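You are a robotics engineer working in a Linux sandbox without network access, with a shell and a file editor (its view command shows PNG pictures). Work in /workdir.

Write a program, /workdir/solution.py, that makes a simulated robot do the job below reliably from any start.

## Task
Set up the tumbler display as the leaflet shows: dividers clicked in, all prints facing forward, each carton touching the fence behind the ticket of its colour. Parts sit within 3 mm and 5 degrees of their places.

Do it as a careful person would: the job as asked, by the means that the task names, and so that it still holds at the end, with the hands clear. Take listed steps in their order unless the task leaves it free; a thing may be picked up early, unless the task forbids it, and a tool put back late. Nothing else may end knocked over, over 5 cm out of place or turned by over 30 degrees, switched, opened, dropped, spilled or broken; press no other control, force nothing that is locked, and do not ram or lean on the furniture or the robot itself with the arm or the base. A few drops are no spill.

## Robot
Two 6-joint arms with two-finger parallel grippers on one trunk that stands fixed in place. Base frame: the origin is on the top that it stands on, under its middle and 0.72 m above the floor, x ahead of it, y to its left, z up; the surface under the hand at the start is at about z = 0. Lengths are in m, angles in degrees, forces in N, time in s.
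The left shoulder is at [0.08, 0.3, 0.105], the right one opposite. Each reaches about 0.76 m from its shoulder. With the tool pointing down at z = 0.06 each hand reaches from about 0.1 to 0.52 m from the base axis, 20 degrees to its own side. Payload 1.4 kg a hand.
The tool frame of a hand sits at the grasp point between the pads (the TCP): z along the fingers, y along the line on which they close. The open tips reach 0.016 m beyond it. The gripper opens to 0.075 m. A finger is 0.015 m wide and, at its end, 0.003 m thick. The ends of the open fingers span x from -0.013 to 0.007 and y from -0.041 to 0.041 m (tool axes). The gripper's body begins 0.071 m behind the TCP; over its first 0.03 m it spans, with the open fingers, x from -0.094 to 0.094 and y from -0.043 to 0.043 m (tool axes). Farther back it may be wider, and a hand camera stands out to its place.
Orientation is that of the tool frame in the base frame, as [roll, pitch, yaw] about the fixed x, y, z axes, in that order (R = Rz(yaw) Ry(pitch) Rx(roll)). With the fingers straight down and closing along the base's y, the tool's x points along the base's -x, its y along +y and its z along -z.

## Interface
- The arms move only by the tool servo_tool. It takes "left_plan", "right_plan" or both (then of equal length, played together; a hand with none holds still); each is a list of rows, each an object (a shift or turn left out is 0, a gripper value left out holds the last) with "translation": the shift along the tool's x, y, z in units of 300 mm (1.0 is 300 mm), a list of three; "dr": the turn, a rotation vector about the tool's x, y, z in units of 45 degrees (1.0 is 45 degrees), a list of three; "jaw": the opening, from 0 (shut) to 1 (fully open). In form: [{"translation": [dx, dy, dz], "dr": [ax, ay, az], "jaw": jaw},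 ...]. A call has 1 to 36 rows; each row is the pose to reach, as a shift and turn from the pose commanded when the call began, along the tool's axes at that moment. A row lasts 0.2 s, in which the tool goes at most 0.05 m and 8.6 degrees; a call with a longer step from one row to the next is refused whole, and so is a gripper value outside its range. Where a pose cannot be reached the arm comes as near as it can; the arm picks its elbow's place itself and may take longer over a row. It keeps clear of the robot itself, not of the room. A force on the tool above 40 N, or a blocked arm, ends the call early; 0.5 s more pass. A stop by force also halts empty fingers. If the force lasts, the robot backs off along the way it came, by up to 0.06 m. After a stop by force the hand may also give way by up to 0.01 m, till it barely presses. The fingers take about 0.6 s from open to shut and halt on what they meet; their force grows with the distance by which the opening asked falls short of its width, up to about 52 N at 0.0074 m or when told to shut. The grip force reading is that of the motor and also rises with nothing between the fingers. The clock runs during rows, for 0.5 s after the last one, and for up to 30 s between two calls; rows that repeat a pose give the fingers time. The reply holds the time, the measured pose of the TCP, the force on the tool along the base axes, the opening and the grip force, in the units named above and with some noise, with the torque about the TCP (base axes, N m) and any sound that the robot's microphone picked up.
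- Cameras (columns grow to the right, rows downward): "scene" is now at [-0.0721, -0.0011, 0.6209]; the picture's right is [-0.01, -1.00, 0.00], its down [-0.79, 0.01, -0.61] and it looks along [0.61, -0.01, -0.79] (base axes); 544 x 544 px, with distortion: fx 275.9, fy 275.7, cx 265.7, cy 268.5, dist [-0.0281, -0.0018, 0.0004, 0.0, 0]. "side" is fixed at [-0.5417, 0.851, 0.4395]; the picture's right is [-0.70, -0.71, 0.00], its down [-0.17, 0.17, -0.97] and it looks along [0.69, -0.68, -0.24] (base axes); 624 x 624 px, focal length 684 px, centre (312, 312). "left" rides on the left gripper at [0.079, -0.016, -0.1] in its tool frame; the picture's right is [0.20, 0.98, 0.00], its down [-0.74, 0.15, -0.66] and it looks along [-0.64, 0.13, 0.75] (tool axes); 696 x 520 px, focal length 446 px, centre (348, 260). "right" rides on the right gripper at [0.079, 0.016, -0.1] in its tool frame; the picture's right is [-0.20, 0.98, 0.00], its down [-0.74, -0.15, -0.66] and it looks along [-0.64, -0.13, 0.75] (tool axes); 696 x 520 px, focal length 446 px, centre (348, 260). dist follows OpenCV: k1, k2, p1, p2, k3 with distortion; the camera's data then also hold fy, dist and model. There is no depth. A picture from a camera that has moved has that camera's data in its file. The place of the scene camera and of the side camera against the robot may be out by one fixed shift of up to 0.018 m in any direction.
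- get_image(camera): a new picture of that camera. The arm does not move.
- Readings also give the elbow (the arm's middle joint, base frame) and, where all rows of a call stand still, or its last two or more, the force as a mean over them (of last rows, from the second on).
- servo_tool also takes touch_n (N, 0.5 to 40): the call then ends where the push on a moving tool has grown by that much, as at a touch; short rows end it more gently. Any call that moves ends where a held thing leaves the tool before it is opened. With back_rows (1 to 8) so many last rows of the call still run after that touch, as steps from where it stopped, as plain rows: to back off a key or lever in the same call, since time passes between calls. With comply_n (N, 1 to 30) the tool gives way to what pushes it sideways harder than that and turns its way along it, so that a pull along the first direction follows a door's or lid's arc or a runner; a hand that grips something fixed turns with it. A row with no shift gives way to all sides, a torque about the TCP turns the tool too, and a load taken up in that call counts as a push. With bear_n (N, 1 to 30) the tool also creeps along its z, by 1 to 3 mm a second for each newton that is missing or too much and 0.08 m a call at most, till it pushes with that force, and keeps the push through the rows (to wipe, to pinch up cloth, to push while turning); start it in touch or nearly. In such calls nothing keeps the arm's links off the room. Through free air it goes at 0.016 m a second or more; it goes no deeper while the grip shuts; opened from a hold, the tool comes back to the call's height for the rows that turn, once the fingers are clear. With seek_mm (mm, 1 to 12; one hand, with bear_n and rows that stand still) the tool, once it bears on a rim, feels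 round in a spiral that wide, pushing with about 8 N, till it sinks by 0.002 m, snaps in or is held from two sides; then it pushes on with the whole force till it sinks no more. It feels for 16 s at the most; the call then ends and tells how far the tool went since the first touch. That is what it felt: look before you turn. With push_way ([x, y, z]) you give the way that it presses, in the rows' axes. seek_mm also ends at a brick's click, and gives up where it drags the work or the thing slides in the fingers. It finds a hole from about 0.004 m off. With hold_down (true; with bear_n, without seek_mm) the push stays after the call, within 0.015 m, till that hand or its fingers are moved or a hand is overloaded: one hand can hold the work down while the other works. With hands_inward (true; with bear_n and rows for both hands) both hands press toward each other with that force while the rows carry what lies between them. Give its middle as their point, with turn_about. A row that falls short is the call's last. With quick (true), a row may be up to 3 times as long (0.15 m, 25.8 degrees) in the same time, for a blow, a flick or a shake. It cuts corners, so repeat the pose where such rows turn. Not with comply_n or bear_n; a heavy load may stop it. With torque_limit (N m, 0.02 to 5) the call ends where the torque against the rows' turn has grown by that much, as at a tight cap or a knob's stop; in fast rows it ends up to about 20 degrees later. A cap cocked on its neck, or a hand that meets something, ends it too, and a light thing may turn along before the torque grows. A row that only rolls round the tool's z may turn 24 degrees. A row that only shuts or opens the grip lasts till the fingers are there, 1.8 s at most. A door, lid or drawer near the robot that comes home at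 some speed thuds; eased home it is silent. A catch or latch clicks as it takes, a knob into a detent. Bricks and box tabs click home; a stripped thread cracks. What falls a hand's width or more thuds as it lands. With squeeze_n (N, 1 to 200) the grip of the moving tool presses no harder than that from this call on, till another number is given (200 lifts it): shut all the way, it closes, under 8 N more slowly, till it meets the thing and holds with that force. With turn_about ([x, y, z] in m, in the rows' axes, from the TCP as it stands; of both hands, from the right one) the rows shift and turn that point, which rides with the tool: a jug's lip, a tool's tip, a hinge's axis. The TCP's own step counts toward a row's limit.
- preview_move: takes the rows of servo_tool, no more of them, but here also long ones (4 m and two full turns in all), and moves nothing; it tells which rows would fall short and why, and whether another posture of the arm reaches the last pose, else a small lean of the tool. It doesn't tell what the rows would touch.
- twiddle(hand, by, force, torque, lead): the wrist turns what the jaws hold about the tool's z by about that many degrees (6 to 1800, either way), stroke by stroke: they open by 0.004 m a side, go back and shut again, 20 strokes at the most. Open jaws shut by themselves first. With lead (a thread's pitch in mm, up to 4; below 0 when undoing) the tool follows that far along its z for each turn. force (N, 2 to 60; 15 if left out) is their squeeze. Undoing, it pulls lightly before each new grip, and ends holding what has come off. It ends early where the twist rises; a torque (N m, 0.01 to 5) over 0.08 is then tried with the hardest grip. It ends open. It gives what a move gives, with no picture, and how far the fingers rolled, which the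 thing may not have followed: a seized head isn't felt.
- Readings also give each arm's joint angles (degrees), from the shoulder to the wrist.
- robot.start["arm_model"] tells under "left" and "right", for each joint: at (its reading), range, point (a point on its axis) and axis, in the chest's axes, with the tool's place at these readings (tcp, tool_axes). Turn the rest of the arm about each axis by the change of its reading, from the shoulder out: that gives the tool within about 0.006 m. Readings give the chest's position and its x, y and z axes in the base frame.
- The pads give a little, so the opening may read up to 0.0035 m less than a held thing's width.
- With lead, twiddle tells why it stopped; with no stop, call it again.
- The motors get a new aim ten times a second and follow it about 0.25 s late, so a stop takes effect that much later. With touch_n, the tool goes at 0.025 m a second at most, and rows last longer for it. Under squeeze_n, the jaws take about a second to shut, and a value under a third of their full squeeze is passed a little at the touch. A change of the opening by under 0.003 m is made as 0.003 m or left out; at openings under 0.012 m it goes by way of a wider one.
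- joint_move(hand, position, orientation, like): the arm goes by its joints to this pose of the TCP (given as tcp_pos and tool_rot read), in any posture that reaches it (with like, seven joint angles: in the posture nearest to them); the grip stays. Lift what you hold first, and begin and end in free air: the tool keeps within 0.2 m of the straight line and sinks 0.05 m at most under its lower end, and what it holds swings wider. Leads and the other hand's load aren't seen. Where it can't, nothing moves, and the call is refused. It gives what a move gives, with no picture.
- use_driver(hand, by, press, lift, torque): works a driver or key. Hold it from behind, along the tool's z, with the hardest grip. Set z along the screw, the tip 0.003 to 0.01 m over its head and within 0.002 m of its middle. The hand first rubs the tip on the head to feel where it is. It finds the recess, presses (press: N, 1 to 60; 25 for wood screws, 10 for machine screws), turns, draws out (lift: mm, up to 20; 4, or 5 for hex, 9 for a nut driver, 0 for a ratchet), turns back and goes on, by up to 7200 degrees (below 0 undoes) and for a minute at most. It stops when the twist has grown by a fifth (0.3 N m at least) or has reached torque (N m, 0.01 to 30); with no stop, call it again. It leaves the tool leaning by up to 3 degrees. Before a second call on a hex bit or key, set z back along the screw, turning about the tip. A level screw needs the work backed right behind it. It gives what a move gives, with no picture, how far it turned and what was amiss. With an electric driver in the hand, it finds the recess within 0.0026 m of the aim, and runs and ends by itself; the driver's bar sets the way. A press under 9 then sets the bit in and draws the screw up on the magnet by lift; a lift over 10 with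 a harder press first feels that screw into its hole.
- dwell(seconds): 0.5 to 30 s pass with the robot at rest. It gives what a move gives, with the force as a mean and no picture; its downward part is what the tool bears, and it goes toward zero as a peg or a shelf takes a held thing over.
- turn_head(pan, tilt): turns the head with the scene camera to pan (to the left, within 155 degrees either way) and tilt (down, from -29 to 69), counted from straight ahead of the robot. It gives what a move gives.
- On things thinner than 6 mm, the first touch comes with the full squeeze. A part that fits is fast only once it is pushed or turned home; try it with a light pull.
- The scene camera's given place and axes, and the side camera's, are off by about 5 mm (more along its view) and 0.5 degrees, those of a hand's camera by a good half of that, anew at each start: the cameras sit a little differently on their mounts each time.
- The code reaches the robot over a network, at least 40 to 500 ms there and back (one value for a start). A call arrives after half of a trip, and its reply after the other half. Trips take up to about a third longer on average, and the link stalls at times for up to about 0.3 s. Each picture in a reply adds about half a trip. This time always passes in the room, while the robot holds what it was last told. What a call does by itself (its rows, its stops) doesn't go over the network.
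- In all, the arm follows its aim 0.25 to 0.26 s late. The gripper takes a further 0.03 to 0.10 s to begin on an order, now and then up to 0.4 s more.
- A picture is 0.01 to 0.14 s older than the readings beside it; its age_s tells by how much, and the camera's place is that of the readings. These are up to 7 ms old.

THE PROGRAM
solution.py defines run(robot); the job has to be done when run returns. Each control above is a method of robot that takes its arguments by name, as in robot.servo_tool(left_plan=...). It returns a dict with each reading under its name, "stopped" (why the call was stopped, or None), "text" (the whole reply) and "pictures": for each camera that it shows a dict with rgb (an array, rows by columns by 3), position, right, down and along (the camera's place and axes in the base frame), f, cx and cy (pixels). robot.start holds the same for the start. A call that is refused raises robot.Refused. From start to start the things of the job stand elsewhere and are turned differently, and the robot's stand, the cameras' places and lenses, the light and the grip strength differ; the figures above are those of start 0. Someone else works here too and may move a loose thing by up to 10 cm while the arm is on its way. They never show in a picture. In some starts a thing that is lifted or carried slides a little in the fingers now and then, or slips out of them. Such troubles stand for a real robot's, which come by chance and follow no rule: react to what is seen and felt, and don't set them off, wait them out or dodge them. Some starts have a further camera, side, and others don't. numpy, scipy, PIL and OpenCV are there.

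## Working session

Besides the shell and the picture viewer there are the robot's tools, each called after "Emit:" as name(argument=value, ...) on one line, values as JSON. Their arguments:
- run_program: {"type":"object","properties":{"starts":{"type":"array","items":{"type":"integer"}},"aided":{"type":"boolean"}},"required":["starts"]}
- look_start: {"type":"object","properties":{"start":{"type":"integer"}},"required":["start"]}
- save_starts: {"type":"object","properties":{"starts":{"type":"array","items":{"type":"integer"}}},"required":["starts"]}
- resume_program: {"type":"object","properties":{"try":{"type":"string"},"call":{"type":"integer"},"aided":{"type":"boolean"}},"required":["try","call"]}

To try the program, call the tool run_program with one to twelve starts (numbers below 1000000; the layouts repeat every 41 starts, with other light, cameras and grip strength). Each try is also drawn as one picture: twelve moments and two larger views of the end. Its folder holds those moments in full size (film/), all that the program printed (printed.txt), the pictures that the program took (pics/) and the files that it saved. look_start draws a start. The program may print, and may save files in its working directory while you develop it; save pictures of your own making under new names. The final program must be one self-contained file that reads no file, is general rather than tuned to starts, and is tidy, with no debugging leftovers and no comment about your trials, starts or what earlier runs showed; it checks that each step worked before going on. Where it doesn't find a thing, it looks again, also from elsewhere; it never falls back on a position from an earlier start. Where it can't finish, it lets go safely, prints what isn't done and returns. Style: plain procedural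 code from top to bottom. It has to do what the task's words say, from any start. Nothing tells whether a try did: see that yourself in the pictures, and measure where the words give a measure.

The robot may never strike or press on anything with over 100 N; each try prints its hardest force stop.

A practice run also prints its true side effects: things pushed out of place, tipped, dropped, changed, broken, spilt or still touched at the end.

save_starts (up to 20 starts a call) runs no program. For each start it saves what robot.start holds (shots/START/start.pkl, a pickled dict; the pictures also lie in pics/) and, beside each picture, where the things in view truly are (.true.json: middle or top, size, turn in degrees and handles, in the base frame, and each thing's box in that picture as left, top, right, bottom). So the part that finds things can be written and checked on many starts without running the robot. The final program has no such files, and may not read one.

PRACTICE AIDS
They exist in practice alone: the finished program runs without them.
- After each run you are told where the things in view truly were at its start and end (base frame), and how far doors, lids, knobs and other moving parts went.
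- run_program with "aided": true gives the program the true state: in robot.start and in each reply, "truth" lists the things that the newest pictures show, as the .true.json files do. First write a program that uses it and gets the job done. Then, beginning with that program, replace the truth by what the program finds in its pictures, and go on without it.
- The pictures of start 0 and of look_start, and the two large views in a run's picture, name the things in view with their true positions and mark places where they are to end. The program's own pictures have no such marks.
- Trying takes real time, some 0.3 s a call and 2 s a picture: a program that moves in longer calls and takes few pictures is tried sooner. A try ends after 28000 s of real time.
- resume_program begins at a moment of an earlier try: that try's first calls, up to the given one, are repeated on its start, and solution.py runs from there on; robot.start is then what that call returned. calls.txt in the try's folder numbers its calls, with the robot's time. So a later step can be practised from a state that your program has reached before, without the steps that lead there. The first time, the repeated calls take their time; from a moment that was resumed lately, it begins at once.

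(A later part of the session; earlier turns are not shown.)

```bash
cd /workdir; cat src/e_motion.py
```

```text
# ---------------------------------------------------------------- moving an arm

ROOM = [box(shift(z=-1), (4000, 4000, 1000)), box(shift(-0.04), (150, 80, 700)), box(np.eye(4), (100, 100, 100))]
PARKED = {hand: np.array([-25 * SIDE[hand], -30, 72, 48, 0, 0]) * DEG for hand in HANDS}
STIFFNESS = np.array([80, 80, 80, 10, 10, 10])
SHORT = 'the arm did not get there'
EMPTY = 0.0012
WEIGHT = {'header': 0.45, 'carton': 1.0}
RESERVE = np.array([0, 0, 6, 0, 6, 0]) * DEG
FRICTION = np.array([0.12, 0.25, 0.14, 0.16, 0.18, 0.16]) * DEG
# By how many degrees the corners of a way are scattered, from round to round, in each search for a better one.
SCATTERS = (0, 25, 15, 8, 30, 12, 6), (0, 4, 15, 8, 20, 10, 4), (50, 30, 15, 8, 20, 10, 4), (70, 40, 25, 12, 30, 15, 6)


class Trouble(Exception):
    """A step did not work."""


def troubles():
    """What ends a step early: a trouble, a refused call, or a fit or a plan that comes to nothing."""
    return Trouble, WORLD['robot'].Refused, ValueError, LookupError


def other(hand):
    return HANDS[1 - HANDS.index(hand)]


def read(reply):
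    for hand, arm in ARMS.items():
        R = Rotation.from_euler('xyz', reply[hand + '_tool_rot'], degrees=True).as_matrix()
        q = (np.array(reply[hand + '_joint angles'])[[0, 1, 3, 4, 5, 6]] - (0, 0, 0, 0, 90, 0)) * DEG
        q[[0, 4, 5]] *= SIDE[hand]
        arm['q'] = read_angles(hand, pose(R, reply[hand + '_tcp_pos']), q)
        arm['width'] = reply[hand + '_gripper_width']
        arm['force'] = np.array(reply[hand + '_contact_force'])


def check_grips():
    """Notes a part that has left the fingers as lost somewhere under them."""
    for hand in HANDS:
        for name in riders_of(hand):
            across = SIZE[THINGS[name]['kind']][np.abs(THINGS[name]['at'][1, :3]).argmax()] * MM
            if ARMS[hand]['width'] < max(EMPTY, across - 0.008):
                here = pose_of(name)
                set_thing(name, None, place(*here[:2, 3], yaw_of(here)), ON_TABLE, lost=True)
                raise Trouble(f'the {name} slipped out of the fingers')


def send(hand, aims, opening=None, **options):
    """Gives the motors these angles, a row each. Tells why the arm stopped early, if it did.
    After a row that fell short, the aim is known only roughly until the arm next rests in free air."""
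    arm = ARMS[hand]
    for first in range(0, len(aims), 36):
        part = aims[first:first + 36]
        steps = [twist(inv(fk(hand, arm['aim'])) @ T) for T in fk(hand, part)]
        rows = [{'translation': list(v[:3] / 0.3), 'dr': list(v[3:] / (45 * DEG))} for v in steps]
        if opening is not None:
            rows[0]['jaw'] = float(np.clip(opening / OPENING, 0, 1))
        reply = WORLD['robot'].servo_tool(**{hand + '_plan': rows}, **options)
        DEV.sent(hand, part, opening, options, reply)  #D
        read(reply)
        short = re.search(r'out of reach.*?row (\d+)', reply['text'])
        if reply['stopped']:
            arm['aim'] = arm['q']
        elif short:
            arm.update(aim=np.vstack([arm['aim'], part])[:int(short[1]) + 1][-2:].mean(0), adrift=True)
        else:
            arm['aim'] = part[-1]
        arm['heard'] += reply['text']
        check_grips()
        if reply['stopped'] or short:
            DEV.say('  stopped:', reply['stopped'], [x for x in reply['text'].splitlines() if 'short' in x])  #D
            return reply['stopped'] or SHORT
    return None


def in_rows(hand, way, step, angle):
    """Spaces rows along a finely sampled way, so that the tool goes at most a step and an angle from row to row."""
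    D = inv(fk(hand, way[:-1])) @ fk(hand, way[1:])
    turns = Rotation.from_matrix(D[:, :3, :3]).magnitude()
    count = np.r_[0, np.cumsum(np.maximum(norm(D[:, :3, 3], axis=1) / step, turns / (angle * DEG)) + 1e-6)]
    marks = np.linspace(0, count[-1], int(count[-1]) + 2)[1:]
    return np.stack([np.interp(marks, count, angles) for angles in way.T], 1)


def drive(hand, way, step=0.008, angle=3, pushes=0, **options):
    """Takes the arm through true joint angles. The soft joints' aim leads by their friction and by their load:
    what the hand holds, and the pushes that it is to give (forces, and torques about the origin).
    The elbow is never quite stretched, or it could bend through to the other side."""
    arm, tools = ARMS[hand], fk(hand, way)
    if slack(way[-1]) < -7:
        raise Trouble('a pose is out of reach')
    pushes = pushes + np.zeros((len(way), 6))
    for name in riders_of(hand):
        kind = THINGS[name]['kind']
        middle = (tools @ THINGS[name]['at'] @ shift(z=SIZE[kind][2] * MM / 2))[:, :3, 3]
        pushes += np.c_[0 * middle + (0, 0, 1), np.cross(middle, (0, 0, 1))] * WEIGHT.get(kind, 0)
    pushes[:, 3:] -= np.cross(tools[:, :3, 3], pushes[:, :3])
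    way = motor_angles(hand, way) + arm['trim'] + np.einsum('nij,ni->nj', jacobian(hand, way), pushes) / STIFFNESS
    way += np.maximum(0, 27 * DEG - way[:, 2:3]) * (0, -0.5, 1, -0.5, 0, 0)
    aims = [arm['aim']]
    for before, now in zip(np.vstack([arm['aim'] - FRICTION * arm['lead'], way]), way):
        arm['lead'] = np.clip(arm['lead'] + (now - before) / (0.06 * DEG), -1, 1)
        aims.append(np.clip(now + FRICTION * arm['lead'], LOW - RESERVE, HIGH + RESERVE))
    return send(hand, in_rows(hand, np.array(aims), step, angle), **options)


def reach(hand, T):
    """Joint angles for tool poses. Where the wrist cannot bend far enough, the tool leans outward about its TCP."""
    for _ in range(4):
        q = ik(hand, T)
        over = np.clip(q[..., 3] - ARMS[hand]['bias'][3] - HIGH[3] + DEG, 0, 6 * DEG)
        axis = shift(*T[..., :3, 3].T) @ turn(2, q[..., 0])
        T = axis @ turn(1, -0.7 * over) @ inv(axis) @ T
    return q


def between(A, B):
    """Poses along the straight line from A to B."""
    v = twist(inv(A) @ B)
    count = int(max(norm(v[:3]) / (4 * MM), norm(v[3:]) / DEG)) + 3
    return A @ small_moves(np.linspace(0, 1, count + 1)[1:, None] * v)


def glide(hand, goals, step=0.008, pushes=None, **options):
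    """Takes the tool along straight lines through these poses, each with its push. With pushes, the first
    pose is where it should be already."""
    if pushes is None:
        goals, pushes = [pose_of(hand)] + goals, np.zeros((len(goals) + 1, 6))
    lines = [between(A, B) for A, B in zip(goals, goals[1:])]
    way = reach(hand, np.concatenate(lines))
    if slack(way).min() < -7:
        raise Trouble('a pose is out of reach')
    pushes = np.vstack([np.linspace(a, b, len(line) + 1)[1:] for a, b, line in zip(pushes, pushes[1:], lines)])
    return drive(hand, way, step, pushes=pushes, **options)


def settle(hand, goal, point):
    """Takes the tool through free air to a pose, and trims the aim until the readings put a point that rides with
    the tool (base frame, at that pose) in its place."""
    arm = ARMS[hand]
    for _ in range(5):
        stop = glide(hand, [pose_of(hand), goal], 0.005, np.zeros((2, 6)))
        if stop and 'left the tool' not in stop:
            raise Trouble('the hand met something')
        miss = carry(pose_of(hand) @ inv(goal), point[None])[0] - point
        DEV.say('    settle', f(miss), g(arm['trim'] / DEG, 2))  #D
        if norm(miss) < 0.001:
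            break
        arm['trim'] = np.clip(arm['trim'] + 0.7 * (ik(hand, goal) - true_angles(hand)), -0.8 * DEG, 0.8 * DEG)


def push(force, T):
    """A force along the axes of the frame T at its origin, as a force and a torque about the base frame's."""
    force = T[:3, :3] @ force
    return np.r_[force, np.cross(T[:3, 3], force)]


def grip(hand, opening, squeeze=200):
    """Opens or shuts the fingers. Tells why they stopped early, if they did."""
    return send(hand, np.array([ARMS[hand]['aim']] * 3), opening, squeeze_n=squeeze)


def obstacles(*left_out):
    """Boxes for all that stands in the room, but for these things."""
    standing = [name for name, thing in THINGS.items() if thing['on'] not in HANDS and name not in left_out]
    zones = [box(pose_of(name), *zone) for name in standing for zone in KEEP_OUT.get(THINGS[name]['kind'], [])]
    return ROOM + boxes_of(standing) + zones + WORLD['unknown']


def load_balls(name):
    """Balls along the edges of a held thing, in the tool's frame."""
    points = THINGS[name]['shape']['points']
    points = points[np.unique(np.round(points / 0.025), axis=0, return_index=True)[1]]
    return np.c_[carry(THINGS[name]['at'], points), np.full(len(points), 0.003)]


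def arm_boxes(hand, q):
    """The room that the other arm must leave to this one."""
    frames = joint_frames(hand, q)
    return [box(shift(*BASE[hand]), (130, 130, 150), (0, 0, -105)), box(frames[1], (150, 150, 350), (0, 0, -10)),
            box(frames[2], (170, 140, 330), (-20, 0, -10)), box(frames[6], (260, 150, 300), (5, 0, -260))]


def clearance(hand, q, at_tool, boxes, others=True, leeway=0):
    """How far the arm at these angles is from the boxes and, with some leeway, from what the robot keeps free
    round itself. The other arm counts as it stands, or as parked."""
    centres, radii = arm_balls(hand, q, at_tool)
    tool, size = centres[..., -len(at_tool):, :], at_tool[:, 3]
    foot = tool - BASE[hand]
    foot[..., 2] = np.maximum(foot[..., 2], 0)
    frames = joint_frames(hand, q)
    least = ((frames[4][..., :3, 3] - BASE[hand]) * frames[0][..., :3, 0]).sum(-1) - 0.03
    upper = carry(inv(frames[1]), tool)
    upper[..., 2] -= np.clip(upper[..., 2], 0, UPPER)
    least = np.minimum(least, (np.minimum(norm(foot, axis=-1) - 0.07, norm(upper, axis=-1) - 0.055) - size).min(-1))
    rest = true_angles(other(hand)) if others else PARKED[other(hand)]
    least = np.minimum(least, gap(centres, radii, arm_boxes(other(hand), rest)))
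    return np.minimum(least + leeway, gap(centres, radii, boxes))


def margins(hand, q):
    """How far the arm at these angles, with what it holds, is from the robot itself and from all else."""
    at_tool = np.vstack([hand_balls(hand, ARMS[hand]['width'])] + [load_balls(name) for name in riders_of(hand)])
    boxes = obstacles() + boxes_of(riders_of(other(hand)))
    return np.stack([clearance(hand, q, at_tool, []), gap(*arm_balls(hand, q, at_tool), boxes)], -1)


def stand_off(hand, T):
    """Joint angles that bring the tool near a pose, but leave more room round the arm."""
    steps = np.vstack([np.zeros(3), RANDOM.normal(0, 0.03, (600, 3))])
    q = reach(hand, shift(*steps.T) @ T)
    (own, room), spare = margins(hand, q).T, slack(q - ARMS[hand]['bias'])
    fits = (spare > np.clip(spare[0], 0, 8) - 0.5) & (own > min(own[0], 0.02) - 0.001)
    best = (np.minimum(room, 0.04) - 0.15 * norm(steps, axis=1) + fits).argmax()
    DEV.say('    standoff', g(room[[0, best]] / MM, 0), g(steps[best] / MM, 0), g(own[[0, best]] / MM, 0), g(spare[[0, best]], 0))  #D
    return q[best]


def find_way(hand, start, goal):
    """A way between two sets of joint angles that keeps clear of the room, and how clear it is all along."""
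    own, room = margins(hand, np.array([start, goal])).min(0)
    leeway, need = (max(0, 0.024 - own), 0), min(0.015, room - 0.003)
    marks = np.r_[np.linspace(0, 1, 10)[1:] ** 2, np.linspace(1, 2, 9)[1:], 3 - np.linspace(1, 0, 10)[1:] ** 2]
    blend = np.maximum(0, 1 - np.abs(marks[:, None] - np.arange(4)))
    for k, scatters in enumerate(SCATTERS * 3):
        best = np.linspace(start, goal, 4)
        if k % 2:
            best[1:3] = [stand_off(hand, fk(hand, end)) for end in (start, goal)]
        for attempt, scatter in enumerate(scatters):
            ways = np.repeat(best[None], 70 if scatter else 1, 0)
            noise = RANDOM.normal(size=(len(ways) - 1, 2, 6)) * 0.6 + RANDOM.normal(size=(len(ways) - 1, 1, 6)) * 0.8
            ways[1:, 1:3] = np.clip(ways[1:, 1:3] + noise * scatter * DEG * (0.5, 0.8, 0.8, 1, 0.6, 0.6),
                                    LOW + 6 * DEG, HIGH - 6 * DEG)
            gaps = margins(hand, blend @ ways) + leeway
            lengths = norm(np.diff(blend @ ways, axis=1, prepend=ways[:, :1]), axis=-1)
            risk = (2500 * np.maximum(0, 0.045 - gaps) ** 2 + 2000 * np.maximum(0, need + 0.001 - gaps)).sum(-1)
            best = ways[(lengths * (1 + risk) + 0.02 * risk).sum(1).argmin()]
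            way = np.vstack([np.linspace(a, b, 40, endpoint=False) for a, b in zip(best, best[1:])] + [goal])
            gaps = (margins(hand, way) + leeway).min(-1)
            if gaps.min() >= (need if attempt >= 3 else 0.027):
                DEV.say('    travel', hand, attempt, 'gap', g(gaps[[0, 30, 60, 90, -1]] / MM, 0), g(gaps.min() / MM), g(goal / DEG, 0), g(leeway[0] / MM, 0), 'room', g(margins(hand, way)[:, 1].min() / MM, 0))  #D
                return way, gaps
    DEV.say('  no way', hand, g(gaps[::10] / MM, 0), g(start / DEG, 0), g(goal / DEG, 0))  #D
    raise Trouble('there is no clear way for the arm')


def travel(hand, goal, opening=None):
    """Takes the arm to these true joint angles. The fingers shut to an opening before it, or open to it after."""
    arm = ARMS[hand]
    if opening is not None and opening < arm['width'] - 0.002:
        grip(hand, opening)
    arm['trim'] = np.zeros(6)
    for attempt in range(3):
        way, gaps = find_way(hand, true_angles(hand), goal)
        stop = drive(hand, way, np.clip(gaps * 0.9, 0.012, 0.044), 7.5)
        lag = twist(inv(fk(hand, arm['aim'])) @ fk(hand, arm['q']))
        arrived = not stop and norm(lag[:3]) < 0.014 and norm(lag[3:]) < 5 * DEG
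        if arm.pop('adrift', False) or not (arrived or stop):
            arm['aim'] = arm['q'] + FRICTION * arm['lead']
        if arrived:
            break
        if attempt == 2 or stop not in (None, SHORT):
            raise Trouble(stop or SHORT)
    if opening is not None and opening > arm['width'] + 0.002:
        grip(hand, opening)


def parked(hand):
    return np.abs(true_angles(hand) - PARKED[hand]).max() < 10 * DEG


def park(hand):
    if not parked(hand):
        travel(hand, PARKED[hand])
```

```bash
cd /workdir; cat src/h_parts.py src/f_looking.py
```

```text
# ---------------------------------------------------------------- taking and setting the parts
# The thing 'place' is where the held part is to go: on the deck, or back in its rack.

GENTLE = 9


def lose(name):
    THINGS[name]['lost'] = True
    raise Trouble(f'the {name} is not where it was')


def lies(name):
    return THINGS[name]['on'] is None and pose_of(name)[2, 2] < 0.5


def upright(name):
    """A thing's pose, but for the lean of a small plate in its slot: closing fingers take that out."""
    T = pose_of(name)
    return T if name == 'header' or lies(name) else place(*T[:2, 3], yaw_of(T), T[2, 3])


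def spare_base(hand, goal, opening):
    """Shifts a pose of the tool along the pads, by as little as keeps the fingers off the arm's own base."""
    along = np.cross(goal[:3, 1], (0, 0, 1))
    goals = shift(*np.outer(along * np.sign(along @ (goal[:3, 3] - BASE[hand])), np.arange(11) * MM)) @ goal
    return goals[np.minimum(off_base(hand, goals, opening), 0.001).argmax()]


def close_on(hand, name, chosen, thickness):
    """Comes up to a thing, looking as it goes, and grips it with the chosen grasp. Gives that grasp's pose."""
    kind, base = THINGS[name]['kind'], THINGS[name]['on']
    grasp, _, away = (part[chosen] for part in GRASPS[kind])
    opening = HANDLING[kind]['opening']
    if kind == 'ticket' and off_base(hand, upright(name) @ grasp, opening) < 0.003:
        opening = NARROW
    approach(hand, upright(name) @ grasp @ away, name, opening)
    doubt(name, IN_SLOT if base else ON_TABLE)
    for ahead in (0.5, 0):
        if name not in look([hand], *[base] * bool(base), name) and (ahead or not base):
            lose(name)
        ARMS[hand]['away'] = shift(*away[:3, 3] * (1 - ahead))
        goals = [upright(name) @ grasp @ shift(*away[:3, 3] * k) for k in (ahead + 0.4, ahead)]
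        if glide(hand, [spare_base(hand, goal, opening) for goal in goals]):
            raise Trouble(f'the hand met something on its way to the {name}')
    stop = all(grip(hand, 0, GENTLE if kind == 'carton' else 200) for _ in range(2))
    DEV.say('  gripped', ARMS[hand]['width'], f(inv(pose_of(name) @ grasp) @ pose_of(hand)))  #D
    if stop or not max(EMPTY, thickness - 0.0035) < ARMS[hand]['width'] < thickness + 0.002:
        grip(hand, opening)
        lose(name)
    return grasp


def let_go(hand, opening):
    """Opens the fingers and draws the hand back the way it came."""
    grip(hand, opening)
    away, ARMS[hand]['away'] = ARMS[hand]['away'], None
    glide(hand, [pose_of(hand) @ away])


def in_lane(name):
    """Tells whether this is a carton that is down in its lane."""
    if name not in CARTONS:
        return False
    miss = twist(inv(pose_of('deck') @ homes('carton', LANES[THINGS[name]['colour']])[0]) @ pose_of(name))
    return (np.abs(miss) < (0.01, 0.05, 0.03, 0.25, 0.25, 0.25)).all()


def take(hand, name, chosen):
    """Takes a part with this grasp and lifts it out."""
    kind = THINGS[name]['kind']
    THINGS[name]['tried'][HANDS.index(hand), 0, chosen] += 0.15 * (kind != 'carton')
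    grasp = close_on(hand, name, chosen, SIZE[kind][1] * MM)
    start = upright(name)
    lift = 0.006 if in_lane(name) else HANDLING[kind]['lift'] + (THINGS[name]['on'] == 'deck') * 0.02
    x, _, z, _, pitch, _ = twist(inv(grasp) @ inv(start) @ pose_of(hand))
    held = grasp @ shift(x, 0, z) @ turn(1, pitch)
    seat = (THINGS[name]['on'], THINGS[name]['at']) if THINGS[name]['on'] and kind != 'carton' else None
    set_thing(name, hand, inv(held), [0] * 6, retries=0, seat=seat)
    if glide(hand, [shift(z=lift) @ start @ held]):
        raise Trouble(f'the {name} did not come out')
    slid(name, (2.5, 0.3, 2.5, 0.5, 2, 0.5))
    look([hand], name)


def tool_for(name, T):
    """The tool's pose with a held part at the pose T against its place."""
    return pose_of('place') @ T @ inv(THINGS[name]['at'])


def put(hand, name, stages, end=0, step=0.003):
    """Takes a held part through stages against its place: a pose each, and the force (N)
    with which the middle or an end of its foot is to push there."""
    foot, stages = pose_of('place') @ shift(end * HANDLING[THINGS[name]['kind']]['foot'] / 2), stages[:1] + stages
    pushes = [push(force, foot) for _, force in stages]
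    stop = glide(hand, [tool_for(name, T) for T, _ in stages], step, pushes, angle=1.2)
    if stop:
        raise Trouble(f'with the {name}: {stop}')


def offset(name, end=0):
    """Where the middle or an end of a part's foot is against its place, and how it is turned."""
    corner = shift(end * HANDLING[THINGS[name]['kind']]['foot'] / 2)
    return twist(inv(pose_of('place') @ corner) @ pose_of(name) @ corner)


def measure(eyes, name, end=0):
    """Looks at a part and at what it is to go into, and gives its offset."""
    base = THINGS['place']['on']
    if THINGS[name]['on'] in HANDS:
        slid(name, IN_HAND)
    found = look(eyes, base, name)
    for thing in (base, name):
        if thing not in found and thing not in look({*eyes, 'scene'}, thing):
            lose(thing)
    DEV.say('  offset', f(offset(name, end)), 'sd', f(np.sqrt(np.diag(doubt_between(name, base, pose_of(name))))), [ARMS[h]['force'] for h in HANDS if riders_of(h)])  #D
    DEV.check(name)  #D
    return offset(name, end)


def observe(hand, name):
    """Brings the other hand to where it sees a held part at its place. Gives the cameras to look with."""
    watching = watch(other(hand), name, THINGS['place']['on'])
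    return [other(hand)] * watching + [hand] + ['scene'] * (name == 'header' or not watching)


def feel(hand, name, end, pose_for, at, way, mark, most, load=0.0, peck=0.0):
    """Slides a corner of a held part from a point along a way, bearing down with a load (N), until it has passed
    a mark on that way or holds against the most push. Gives where it got to, and whether it was held. With a
    peck (N) the corner is pressed down wherever it catches, and counts as held only if it then sinks."""
    way, force = np.array(way), 0.0
    if peck:
        put(hand, name, [(pose_for(at), (0, 0, -peck))], end)
    start = now = offset(name, end)[:3]
    for _ in range(36):
        here = at + way * ((now - at) @ way)
        put(hand, name, [(pose_for(here + 0.0015 * way), force * way - (0, 0, load))], end)
        before, now = now, offset(name, end)[:3]
        gone = (now - before) @ way
        DEV.trail.append(np.r_[now / MM, force])  #D
        if peck and (now[2] < max(start[2], before[2] - 0.0006) or force > 1.2):
            here = at + way * ((now - at) @ way - 0.0005 * force)
            put(hand, name, [(pose_for(here), -0.4 * way - (0, 0, peck))], end)
            DEV.trail.append(np.r_[offset(name, end)[:3] / MM, -peck])  #D
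            if offset(name, end)[2] < start[2] - 0.0017:
                DEV.felt(way, start, True)  #D
                return offset(name, end)[:3], True
        force = max(0.0, force + 0.5 * (gone < 0.0007) - 0.4 * (gone > 0.0025))
        if force > most or now @ way > mark:
            break
    DEV.felt(way, start, force > most and not peck)  #D
    return now, force > most and not peck


def bearable(name, end):
    """The pushes (N) along a held plate and down that a corner of its foot takes without its turning in the fingers."""
    x, _, z = inv(THINGS[name]['at'])[:3, 3]
    lever = abs(end * HANDLING[THINGS[name]['kind']]['foot'] / 2 - x)
    return np.clip(0.22 / z, 1.4, 2.4), np.clip(0.25 / lever, 2, 3.5)


def find_slot(hand, name):
    """Lowers one corner of a held plate beside its slot, and feels for the slot and then for its end.
    The place is moved to where it was felt. Gives that end and the side that the plate leans to."""
    kind, goal, rim = THINGS[name]['kind'], THINGS['place']['at'], THINGS['place']['depth']
    ways = [(end, side) for end in (-1, 1) for side in (-1, 1) if kind != 'ticket' or side < 0]
    q = ik(hand, np.array([[tool_for(name, entering(kind, *way, (0, 0, z))) for way in ways]
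                           for z in (rim + 0.02, rim - 0.005)]))
    room = np.minimum(clearance(hand, q, hand_balls(hand, 0.004), obstacles()) / MM, slack(q)).min(0)
    liking = [2 * bearable(name, end)[1] + 2 * end * goal[1, 0] - 3 * side * goal[1, 1] * (kind == 'fence')
              for end, side in ways]
    end, side = ways[(np.minimum(room, 12) + liking - 20 * (room < 0)).argmax()]
    DEV.say('  ways', g(room), end, side, g(bearable(name, end)))  #D
    pose_for, inset = partial(entering, kind, end, side), 0.005 - 0.002 * (end * goal[1, 0] < -0.5)
    along, down = bearable(name, end)
    approach(hand, tool_for(name, pose_for((-end * inset, -side * 0.003, rim + 0.03))), 'place')
    eyes = observe(hand, name)
    for back in (0.0035, 0.005, 0.0025, 0.0065):
        measure(eyes, name, end)
        at = np.array([-end * inset, -side * back, rim + 0.007])
        glide(hand, [tool_for(name, pose_for(at + (0, 0, z))) for z in (0.006, 0.003)], 0.005)
        measure(eyes, name, end)
        corner = pose_of('place') @ shift(end * HANDLING[kind]['foot'] / 2)
        settle(hand, tool_for(name, pose_for(at)), corner[:3, 3] + (0, 0, at[2]))
        top, rests = feel(hand, name, end, pose_for, at, (0, 0, -1), 0.006 - rim, 1.4)
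        at[2] = top[2] - 0.001
        now, sunk = feel(hand, name, end, pose_for, at, (0, side, 0), 0.005, 3.4, 1.3, down) if rests else (top, False)
        if sunk and abs(now[1]) < 0.0045:
            at[1:] = now[1], top[2] - HANDLING[kind]['deep']
            now, stops = feel(hand, name, end, pose_for, at, (end, 0, 0), 0.009, along, 0.8)
            put(hand, name, [(pose_for((now[0], *at[1:])), (0, 0, -1.5))], end)
            now = offset(name, end)[:3]
            DEV.say('  felt', f(now - (0, 0, rim)), 'top', f(top - (0, 0, rim)), stops)  #D
            if stops and now[2] < top[2] - 0.0012:
                THINGS['place']['at'] = goal @ shift(end * max(end * now[0] - 0.0008, -0.0025), now[1], top[2] - rim)
                return end, side
        glide(hand, [shift(z=rim + 0.014 - offset(name, end)[2]) @ pose_of(hand)], 0.005)
    raise Trouble(f'the {name} does not find its slot')


def check_seat(name, across=np.inf):
    """Takes a close look at a part that was set in, and a second one if it seems off. Tells whether it sits right,
    and no farther to one side than given."""
    kind, thing, sideways = THINGS[name]['kind'], THINGS[name], []
    limits = np.array(HANDLING[kind]['within']) * np.repeat([MM, DEG], 3)
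    facing, sizes = (ANYHOW, (3, 7, 0.5, 0.5, 0.5, 3)) if kind == 'carton' else (FACE_ON, (1, 0.7, 3, 3.5, 1.5, 0.4))
    set_thing('place', thing['on'], thing['home'], [0] * 6)
    thing['at'] = thing['home']
    for hand in best_eyes(name, facing) * 2:
        set_thing(name, thing['on'], thing['home'], sizes)
        if inspect(name, [hand], facing):
            DEV.say('  seat', name, f(offset(name)))  #D
            DEV.check(name)  #D
            sideways.append(offset(name)[0])
            right = (np.abs(offset(name)) <= limits).all() and abs(np.mean(sideways)) < across
            if right or len(sideways) == 2:
                return right
    return False if sideways else lose(name)


def release(hand, name, across=np.inf):
    """Lets a part go in its place and checks that it sits there."""
    set_thing(name, THINGS['place']['on'], THINGS[name]['home'], IN_SLOT)
    let_go(hand, HANDLING[THINGS[name]['kind']]['loose'])
    if not check_seat(name, across):
        raise Trouble(f'the {name} does not sit right')


def insert(hand, name):
    """Sets a held plate into its slot and presses it home; a divider must click."""
    kind, rim = THINGS[name]['kind'], THINGS['place']['depth']
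    ARMS[hand]['heard'] = ''
    end, side = find_slot(hand, name)
    force = (end * 0.8 * bearable(name, end)[0], 0, -1.5)
    levelling = [(entering(kind, end, side, (end * 0.001, 0, rim - deep), tilt, lean), force)
                 for deep, tilt, lean in ((0.006, 1, 1), (0.006, 1, 0), (0.008, 0, 0))]
    put(hand, name, levelling + [(np.eye(4), (0, 0, -2))], end)
    DEV.say('  level', f(offset(name)))  #D
    if max(offset(name, end)[2] for end in (-1, 1)) > rim - 0.001:
        raise Trouble(f'the {name} sticks on the rim of its slot')
    clicks, before = kind == 'divider' and THINGS['place']['on'] == 'deck', 2
    for force in (12, 18, 24, 30, 35) if clicks else (4, 7, 11):
        put(hand, name, [(np.eye(4), (0, 0, -before)), (np.eye(4), (0, 0, -force))])
        DEV.say('  press', force, f(offset(name)), ARMS[hand]['force'], [x for x in ARMS[hand]['heard'].splitlines() if 'heard' in x])  #D
        before, home = force, 'snap' in ARMS[hand]['heard'] if clicks else offset(name)[2] < 0.001
        if home:
            break
    put(hand, name, [(np.eye(4), (0, 0, -force)) for force in (before, 1, 0)], step=0.006)
    if not home and (clicks or offset(name)[2] > rim / 2):
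        raise Trouble(f'the {name} does not go home')
    release(hand, name)


def top_of(hand, name):
    """How far forward the top of a seated plate leans in the play of its slot, as a hand's camera sees it;
    NaN if it doesn't."""
    thing = THINGS[name]
    set_thing(name, thing['on'], thing['home'], (0.7, 0.4, 0.4, 4.2, 0.3, 0.3))
    found = name in look([hand], thing['on'], name)
    top = inv(thing['home']) @ thing['at'] @ shift(z=SIZE[thing['kind']][2] * MM)
    DEV.say('  lean', name, found, g(-top[1, 3] / MM), ARMS[hand]['width'])  #D
    DEV.check(name)  #D
    return -top[1, 3] if found else np.nan


def leans(name):
    """Looks along a seated plate from two places. Tells whether it leans by nearly all of its play; for the fence,
    which the cartons back, only forward counts."""
    tops = []
    for hand in np.repeat(best_eyes(name, EDGE_ON), 2):
        if len(tops) < 2:
            park(other(hand))
            top = top_of(hand, name) if watch(hand, name, THINGS[name]['on'], facing=EDGE_ON) else np.nan
            tops += [] if np.isnan(top) else [top]
    top = sum(tops) / max(1, len(tops))
    return top > 0.0012 if name == 'fence' else abs(top) > 0.002


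def tip_ticket(hand, name, guide):
    """Rocks a ticket between the opened fingers, so that it drops home, and leans it back as far as it goes.
    Then the hand stands still and the fingers close by small steps, until the ticket is just past upright.
    That draws its foot to the middle of the slot, where it can't lean far to either side."""
    ARMS[hand]['away'] = inv(guide) @ shift(z=0.03) @ guide
    swinging = shift(z=-0.096 - carry(guide, spots((-13, 7), [0], [16]))[:, 2].min()) @ guide
    for _ in range(5):
        for opening, y in ((0.013, 2.5), (0.013, -2.5), (0.013, 7), (0.013, 2.5), (0.024, -3.5)):
            if abs(ARMS[hand]['width'] - opening) > 0.002:
                grip(hand, opening)
            glide(hand, [pose_of('place') @ shift(z=0.125) @ turn(0, y / 96) @ swinging], 0.002)
        start = top_of(hand, name)
        if np.isnan(start):
            continue
        for opening in np.arange(23, 5, -1) * MM:
            grip(hand, opening + 0.0042)
            grip(hand, opening)
            if top_of(hand, name) - start > 0.0037:
                break
        grip(hand, max(0.02, opening + 0.0042))
        if 0.0035 < top_of(hand, name) - start < 0.0049:
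            break
    let_go(hand, ARMS[hand]['width'])


def nudge_plate(name):
    """Brings a hand to a plate that leans, and stands it up: a ticket between the opened fingers, the fence
    with the shut ones from the front, each time a little farther. Tells whether a hand gets there."""
    thing = THINGS[name]
    guides, dislike, opening = NUDGES[thing['kind']]
    tools = pose_of('place') @ guides
    eases = np.array([ease(hand, np.stack([tools, shift(z=0.03) @ tools]), opening, obstacles(name)) for hand in HANDS])
    if eases.max() <= 0:
        return False
    idle = np.c_[[parked(hand) for hand in HANDS]]
    liking = eases - 0.5 * dislike + RANDOM.uniform(0, 0.15, eases.shape) - 0.2 * idle
    k, chosen = np.unravel_index(np.where(eases > 0, liking, -9).argmax(), eases.shape)
    hand, guide = HANDS[k], guides[chosen]
    DEV.say('NUDGE', name, hand, f(guide), eases.max())  #D
    park(other(hand))
    approach(hand, pose_of('place') @ shift(z=0.03) @ guide, name, opening)
    ARMS[hand]['away'] = inv(guide) @ shift(0, -0.012 * (name == 'fence'), 0.03) @ guide
    advance = [(0, 0.0055 + 0.0015 * thing['nudges'], 0)] * (name == 'fence')
    for at in [(0, 0, 0.016), (0, 0, 0)] + advance:
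        look([hand], thing['on'], name)
        goal = pose_of('place') @ shift(*at) @ guide
        settle(hand, goal, (goal @ shift(z=0.016))[:3, 3])
    thing['nudges'] += 1
    if name == 'fence':
        DEV.check(name)  #D
        let_go(hand, 0)
    else:
        tip_ticket(hand, name, guide)
    return True


def straighten(name):
    """Nudges a seated plate for as long as it leans in its slot, three times at the most. The fence is nudged once
    in any case, for the cartons leave it leaning forward."""
    thing = THINGS[name]
    while not check_seat(name) or name == 'fence' and not thing['nudges'] or leans(name):
        if thing['nudges'] >= 3 or not nudge_plate(name):
            print(f'The {name} may lean in its slot.')
            return


def insert_ticket(hand, name):
    """Puts a ticket's foot into its slot, then stands it up with the opened fingers, so that it drops home."""
    rim = THINGS['place']['depth']
    end, side = find_slot(hand, name)
    put(hand, name, [(entering('ticket', end, side, (end * 0.001, 0, rim - 0.004), tilt), (end * 1.5, 0, -1.5))
                     for tilt in (1, 0, 0)], end)
    DEV.say('  level', f(offset(name)))  #D
    if max(offset(name, end)[2] for end in (-1, 1)) > rim - 0.0008:
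        raise Trouble(f'the {name} sticks on the rim of its slot')
    put(hand, name, [(inv(pose_of('place')) @ pose_of(name), (0, 0, 0))])
    guide = TICKET_GUIDE @ inv(THINGS[name]['at'])
    set_thing(name, THINGS['place']['on'], THINGS[name]['home'], IN_SLOT)
    grip(hand, 0.008)
    tip_ticket(hand, name, guide)
    if not check_seat(name):
        straighten(name)
# ---------------------------------------------------------------- looking at things

# How squarely a camera is to look at a thing's front or back, from and to.
ANYHOW, FACE_ON, EDGE_ON = (0, 1), (0.47, 1), (0, 0.4)


def look(eyes, *names):
    """Looks for these things with these cameras, the best view of each first; gives those that were found."""
    views, found = [take_view(eye) for eye in eyes], set()
    for name in names:
        for view in sorted(views, key=lambda view: blur(view, pose_of(view['camera']), name, boxes_of(THINGS))):
            if locate(view, name):
                found.add(name)
                if 'votes' in THINGS[name]:
                    read_print(view, name)
    return found


def blur(view, camera, name, boxes, balls=None):
    """About how many mm a thing's pose stays in doubt after a picture from a camera at this pose.
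    Across a carton's lane, where it can't be felt, the doubt counts more."""
    here, model = pose_of(name), THINGS[name]['shape']
    T = inv(camera) @ here
    some = {key: model[key][::1 + len(model['points']) // 300] for key in ('points', 'ways')}
    k, uv, normals = in_sight(view, some, T, [(to_box @ here, half) for to_box, half in boxes])
    points = carry(T, some['points'][k])
    if balls is not None:
        centres, rays = carry(inv(camera), balls[0]), points / norm(points, axis=1)[:, None]
        along = np.clip(rays @ centres.T, 0, norm(points, axis=1)[:, None])
        free = (norm(along[..., None] * rays[:, None] - centres, axis=-1) > balls[1] + 0.005).all(1)
        points, normals = points[free], normals[free]
    a = np.c_[normals, -(normals * points[:, :2]).sum(1) / points[:, 2]] * view['K'][0, 0] / points[:, 2:] * MM
    J = np.c_[a, np.cross(points - T[:3, 3], a) / 0.06]
    doubts = inv(J.T @ J / (1 + len(J) / 150) + np.eye(6) / 100)
    across = T[:3, 0] @ doubts[:3, :3] @ T[:3, 0] * (name in CARTONS)
    return (np.trace(doubts) + 12 * across) ** 0.5 + 0.2 * len(some['points']) / (len(J) + 5)


def viewpoint(hand, names, facing, others=True):
    """How good the best safe view of these things is for a hand's camera (less is better), and the joint angles
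    for it. The other arm counts as it stands, or as parked."""
    target = carry(pose_of(names[0]), THINGS[names[0]]['shape']['points']).mean(0)[None]
    q = RANDOM.uniform(LOW + 10 * DEG, HIGH - 10 * DEG, (100000, 6))
    q[:, 0] = np.arctan2(*(target[0] - BASE[hand])[1::-1]) + RANDOM.uniform(-1, 1, len(q))
    q[:, 3] = np.clip(RANDOM.uniform(90, 210, len(q)) * DEG - q[:, 1] - q[:, 2], LOW[3] + 0.15, HIGH[3] - 0.15)
    cameras = fk(hand, q) @ camera_mount(hand)
    x, y, z = carry(inv(cameras), target)[:, 0].T
    square = np.abs((cameras[:, :3, 3] - target) @ pose_of(names[0])[:3, 1]) / norm([x, y, z], axis=0)
    q = q[(square >= facing[0]) & (square <= facing[1]) & (np.abs(x) < 0.45 * z) & (np.abs(y + 0.2 * z) < 0.3 * z)
          & (z > 0.16) & (z < 0.55)][:4000]
    rest = true_angles(other(hand)) if others else PARKED[other(hand)]
    room = clearance(hand, q, hand_balls(hand, OPENING), obstacles() + boxes_of(riders_of(other(hand))), others)
    room *= gap(*arm_balls(hand, q, hand_balls(hand, OPENING)), arm_boxes(other(hand), rest)) > 0.06
    q = q[room > max(0.012, min(0.04, 0.7 * room.max(initial=0)))][:200 if others else 80]
    view = {'K': ARMS[hand]['K'], 'free': np.pad(np.full((480, 656), 9.0), 20)}
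    mask_fingers(view, camera_mount(hand), OPENING)
    balls = arm_balls(other(hand), rest, hand_balls(other(hand), ARMS[other(hand)]['width']))
    boxes = [b for b in boxes_of(THINGS) if gap(target[None], 0, [b]) < 0.2]
    costs = [sum(blur(view, camera, name, boxes, balls) for name in names)
             for camera in fk(hand, q) @ camera_mount(hand)]
    costs += 0.15 * norm(q - true_angles(hand), axis=1)
    DEV.say('    watch', hand, names, len(q), g(np.sort(costs)[:3], 2))  #D
    return (costs.min(), q[costs.argmin()]) if len(q) else (np.inf, None)


def best_eyes(name, facing):
    """The hands, the one first whose camera sees a part and its base better; one that is at work is preferred."""
    names = name, THINGS[name]['on']
    return sorted(HANDS, key=lambda hand: viewpoint(hand, names, facing, False)[0] * (1 + 0.3 * parked(hand)))


def watch(hand, *names, facing=ANYHOW):
    """Takes a hand to where its camera has a good view of these things. Tells whether there is such a place."""
    _, q = viewpoint(hand, names, facing)
    if q is not None:
        travel(hand, q, OPENING)
    return q is not None


def approach(hand, goal, name, opening=None):
    """Takes the tool to a pose near a thing. Where the room is tight, it looks from a little way off first."""
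    at, base = inv(pose_of(name)) @ goal, THINGS[name]['on'] or name
    if margins(hand, reach(hand, goal))[1] < 0.03:
        travel(hand, stand_off(hand, goal), opening)
        was = inv(pose_of(name)) @ pose_of(hand)  #D
        if not look([hand], base) and base == 'deck':
            DEV.say('    offlook misses the deck')  #D
            look([hand], *riders_of(base))
        DEV.say('    offlook', base, g((inv(pose_of(name)) @ pose_of(hand) - was)[:3, 3] / MM), 'base', f(BASE[hand] - MOUNT[hand]), 'bias', g(ARMS[hand]['bias'] / DEG))  #D
    travel(hand, reach(hand, pose_of(name) @ at), opening)
```

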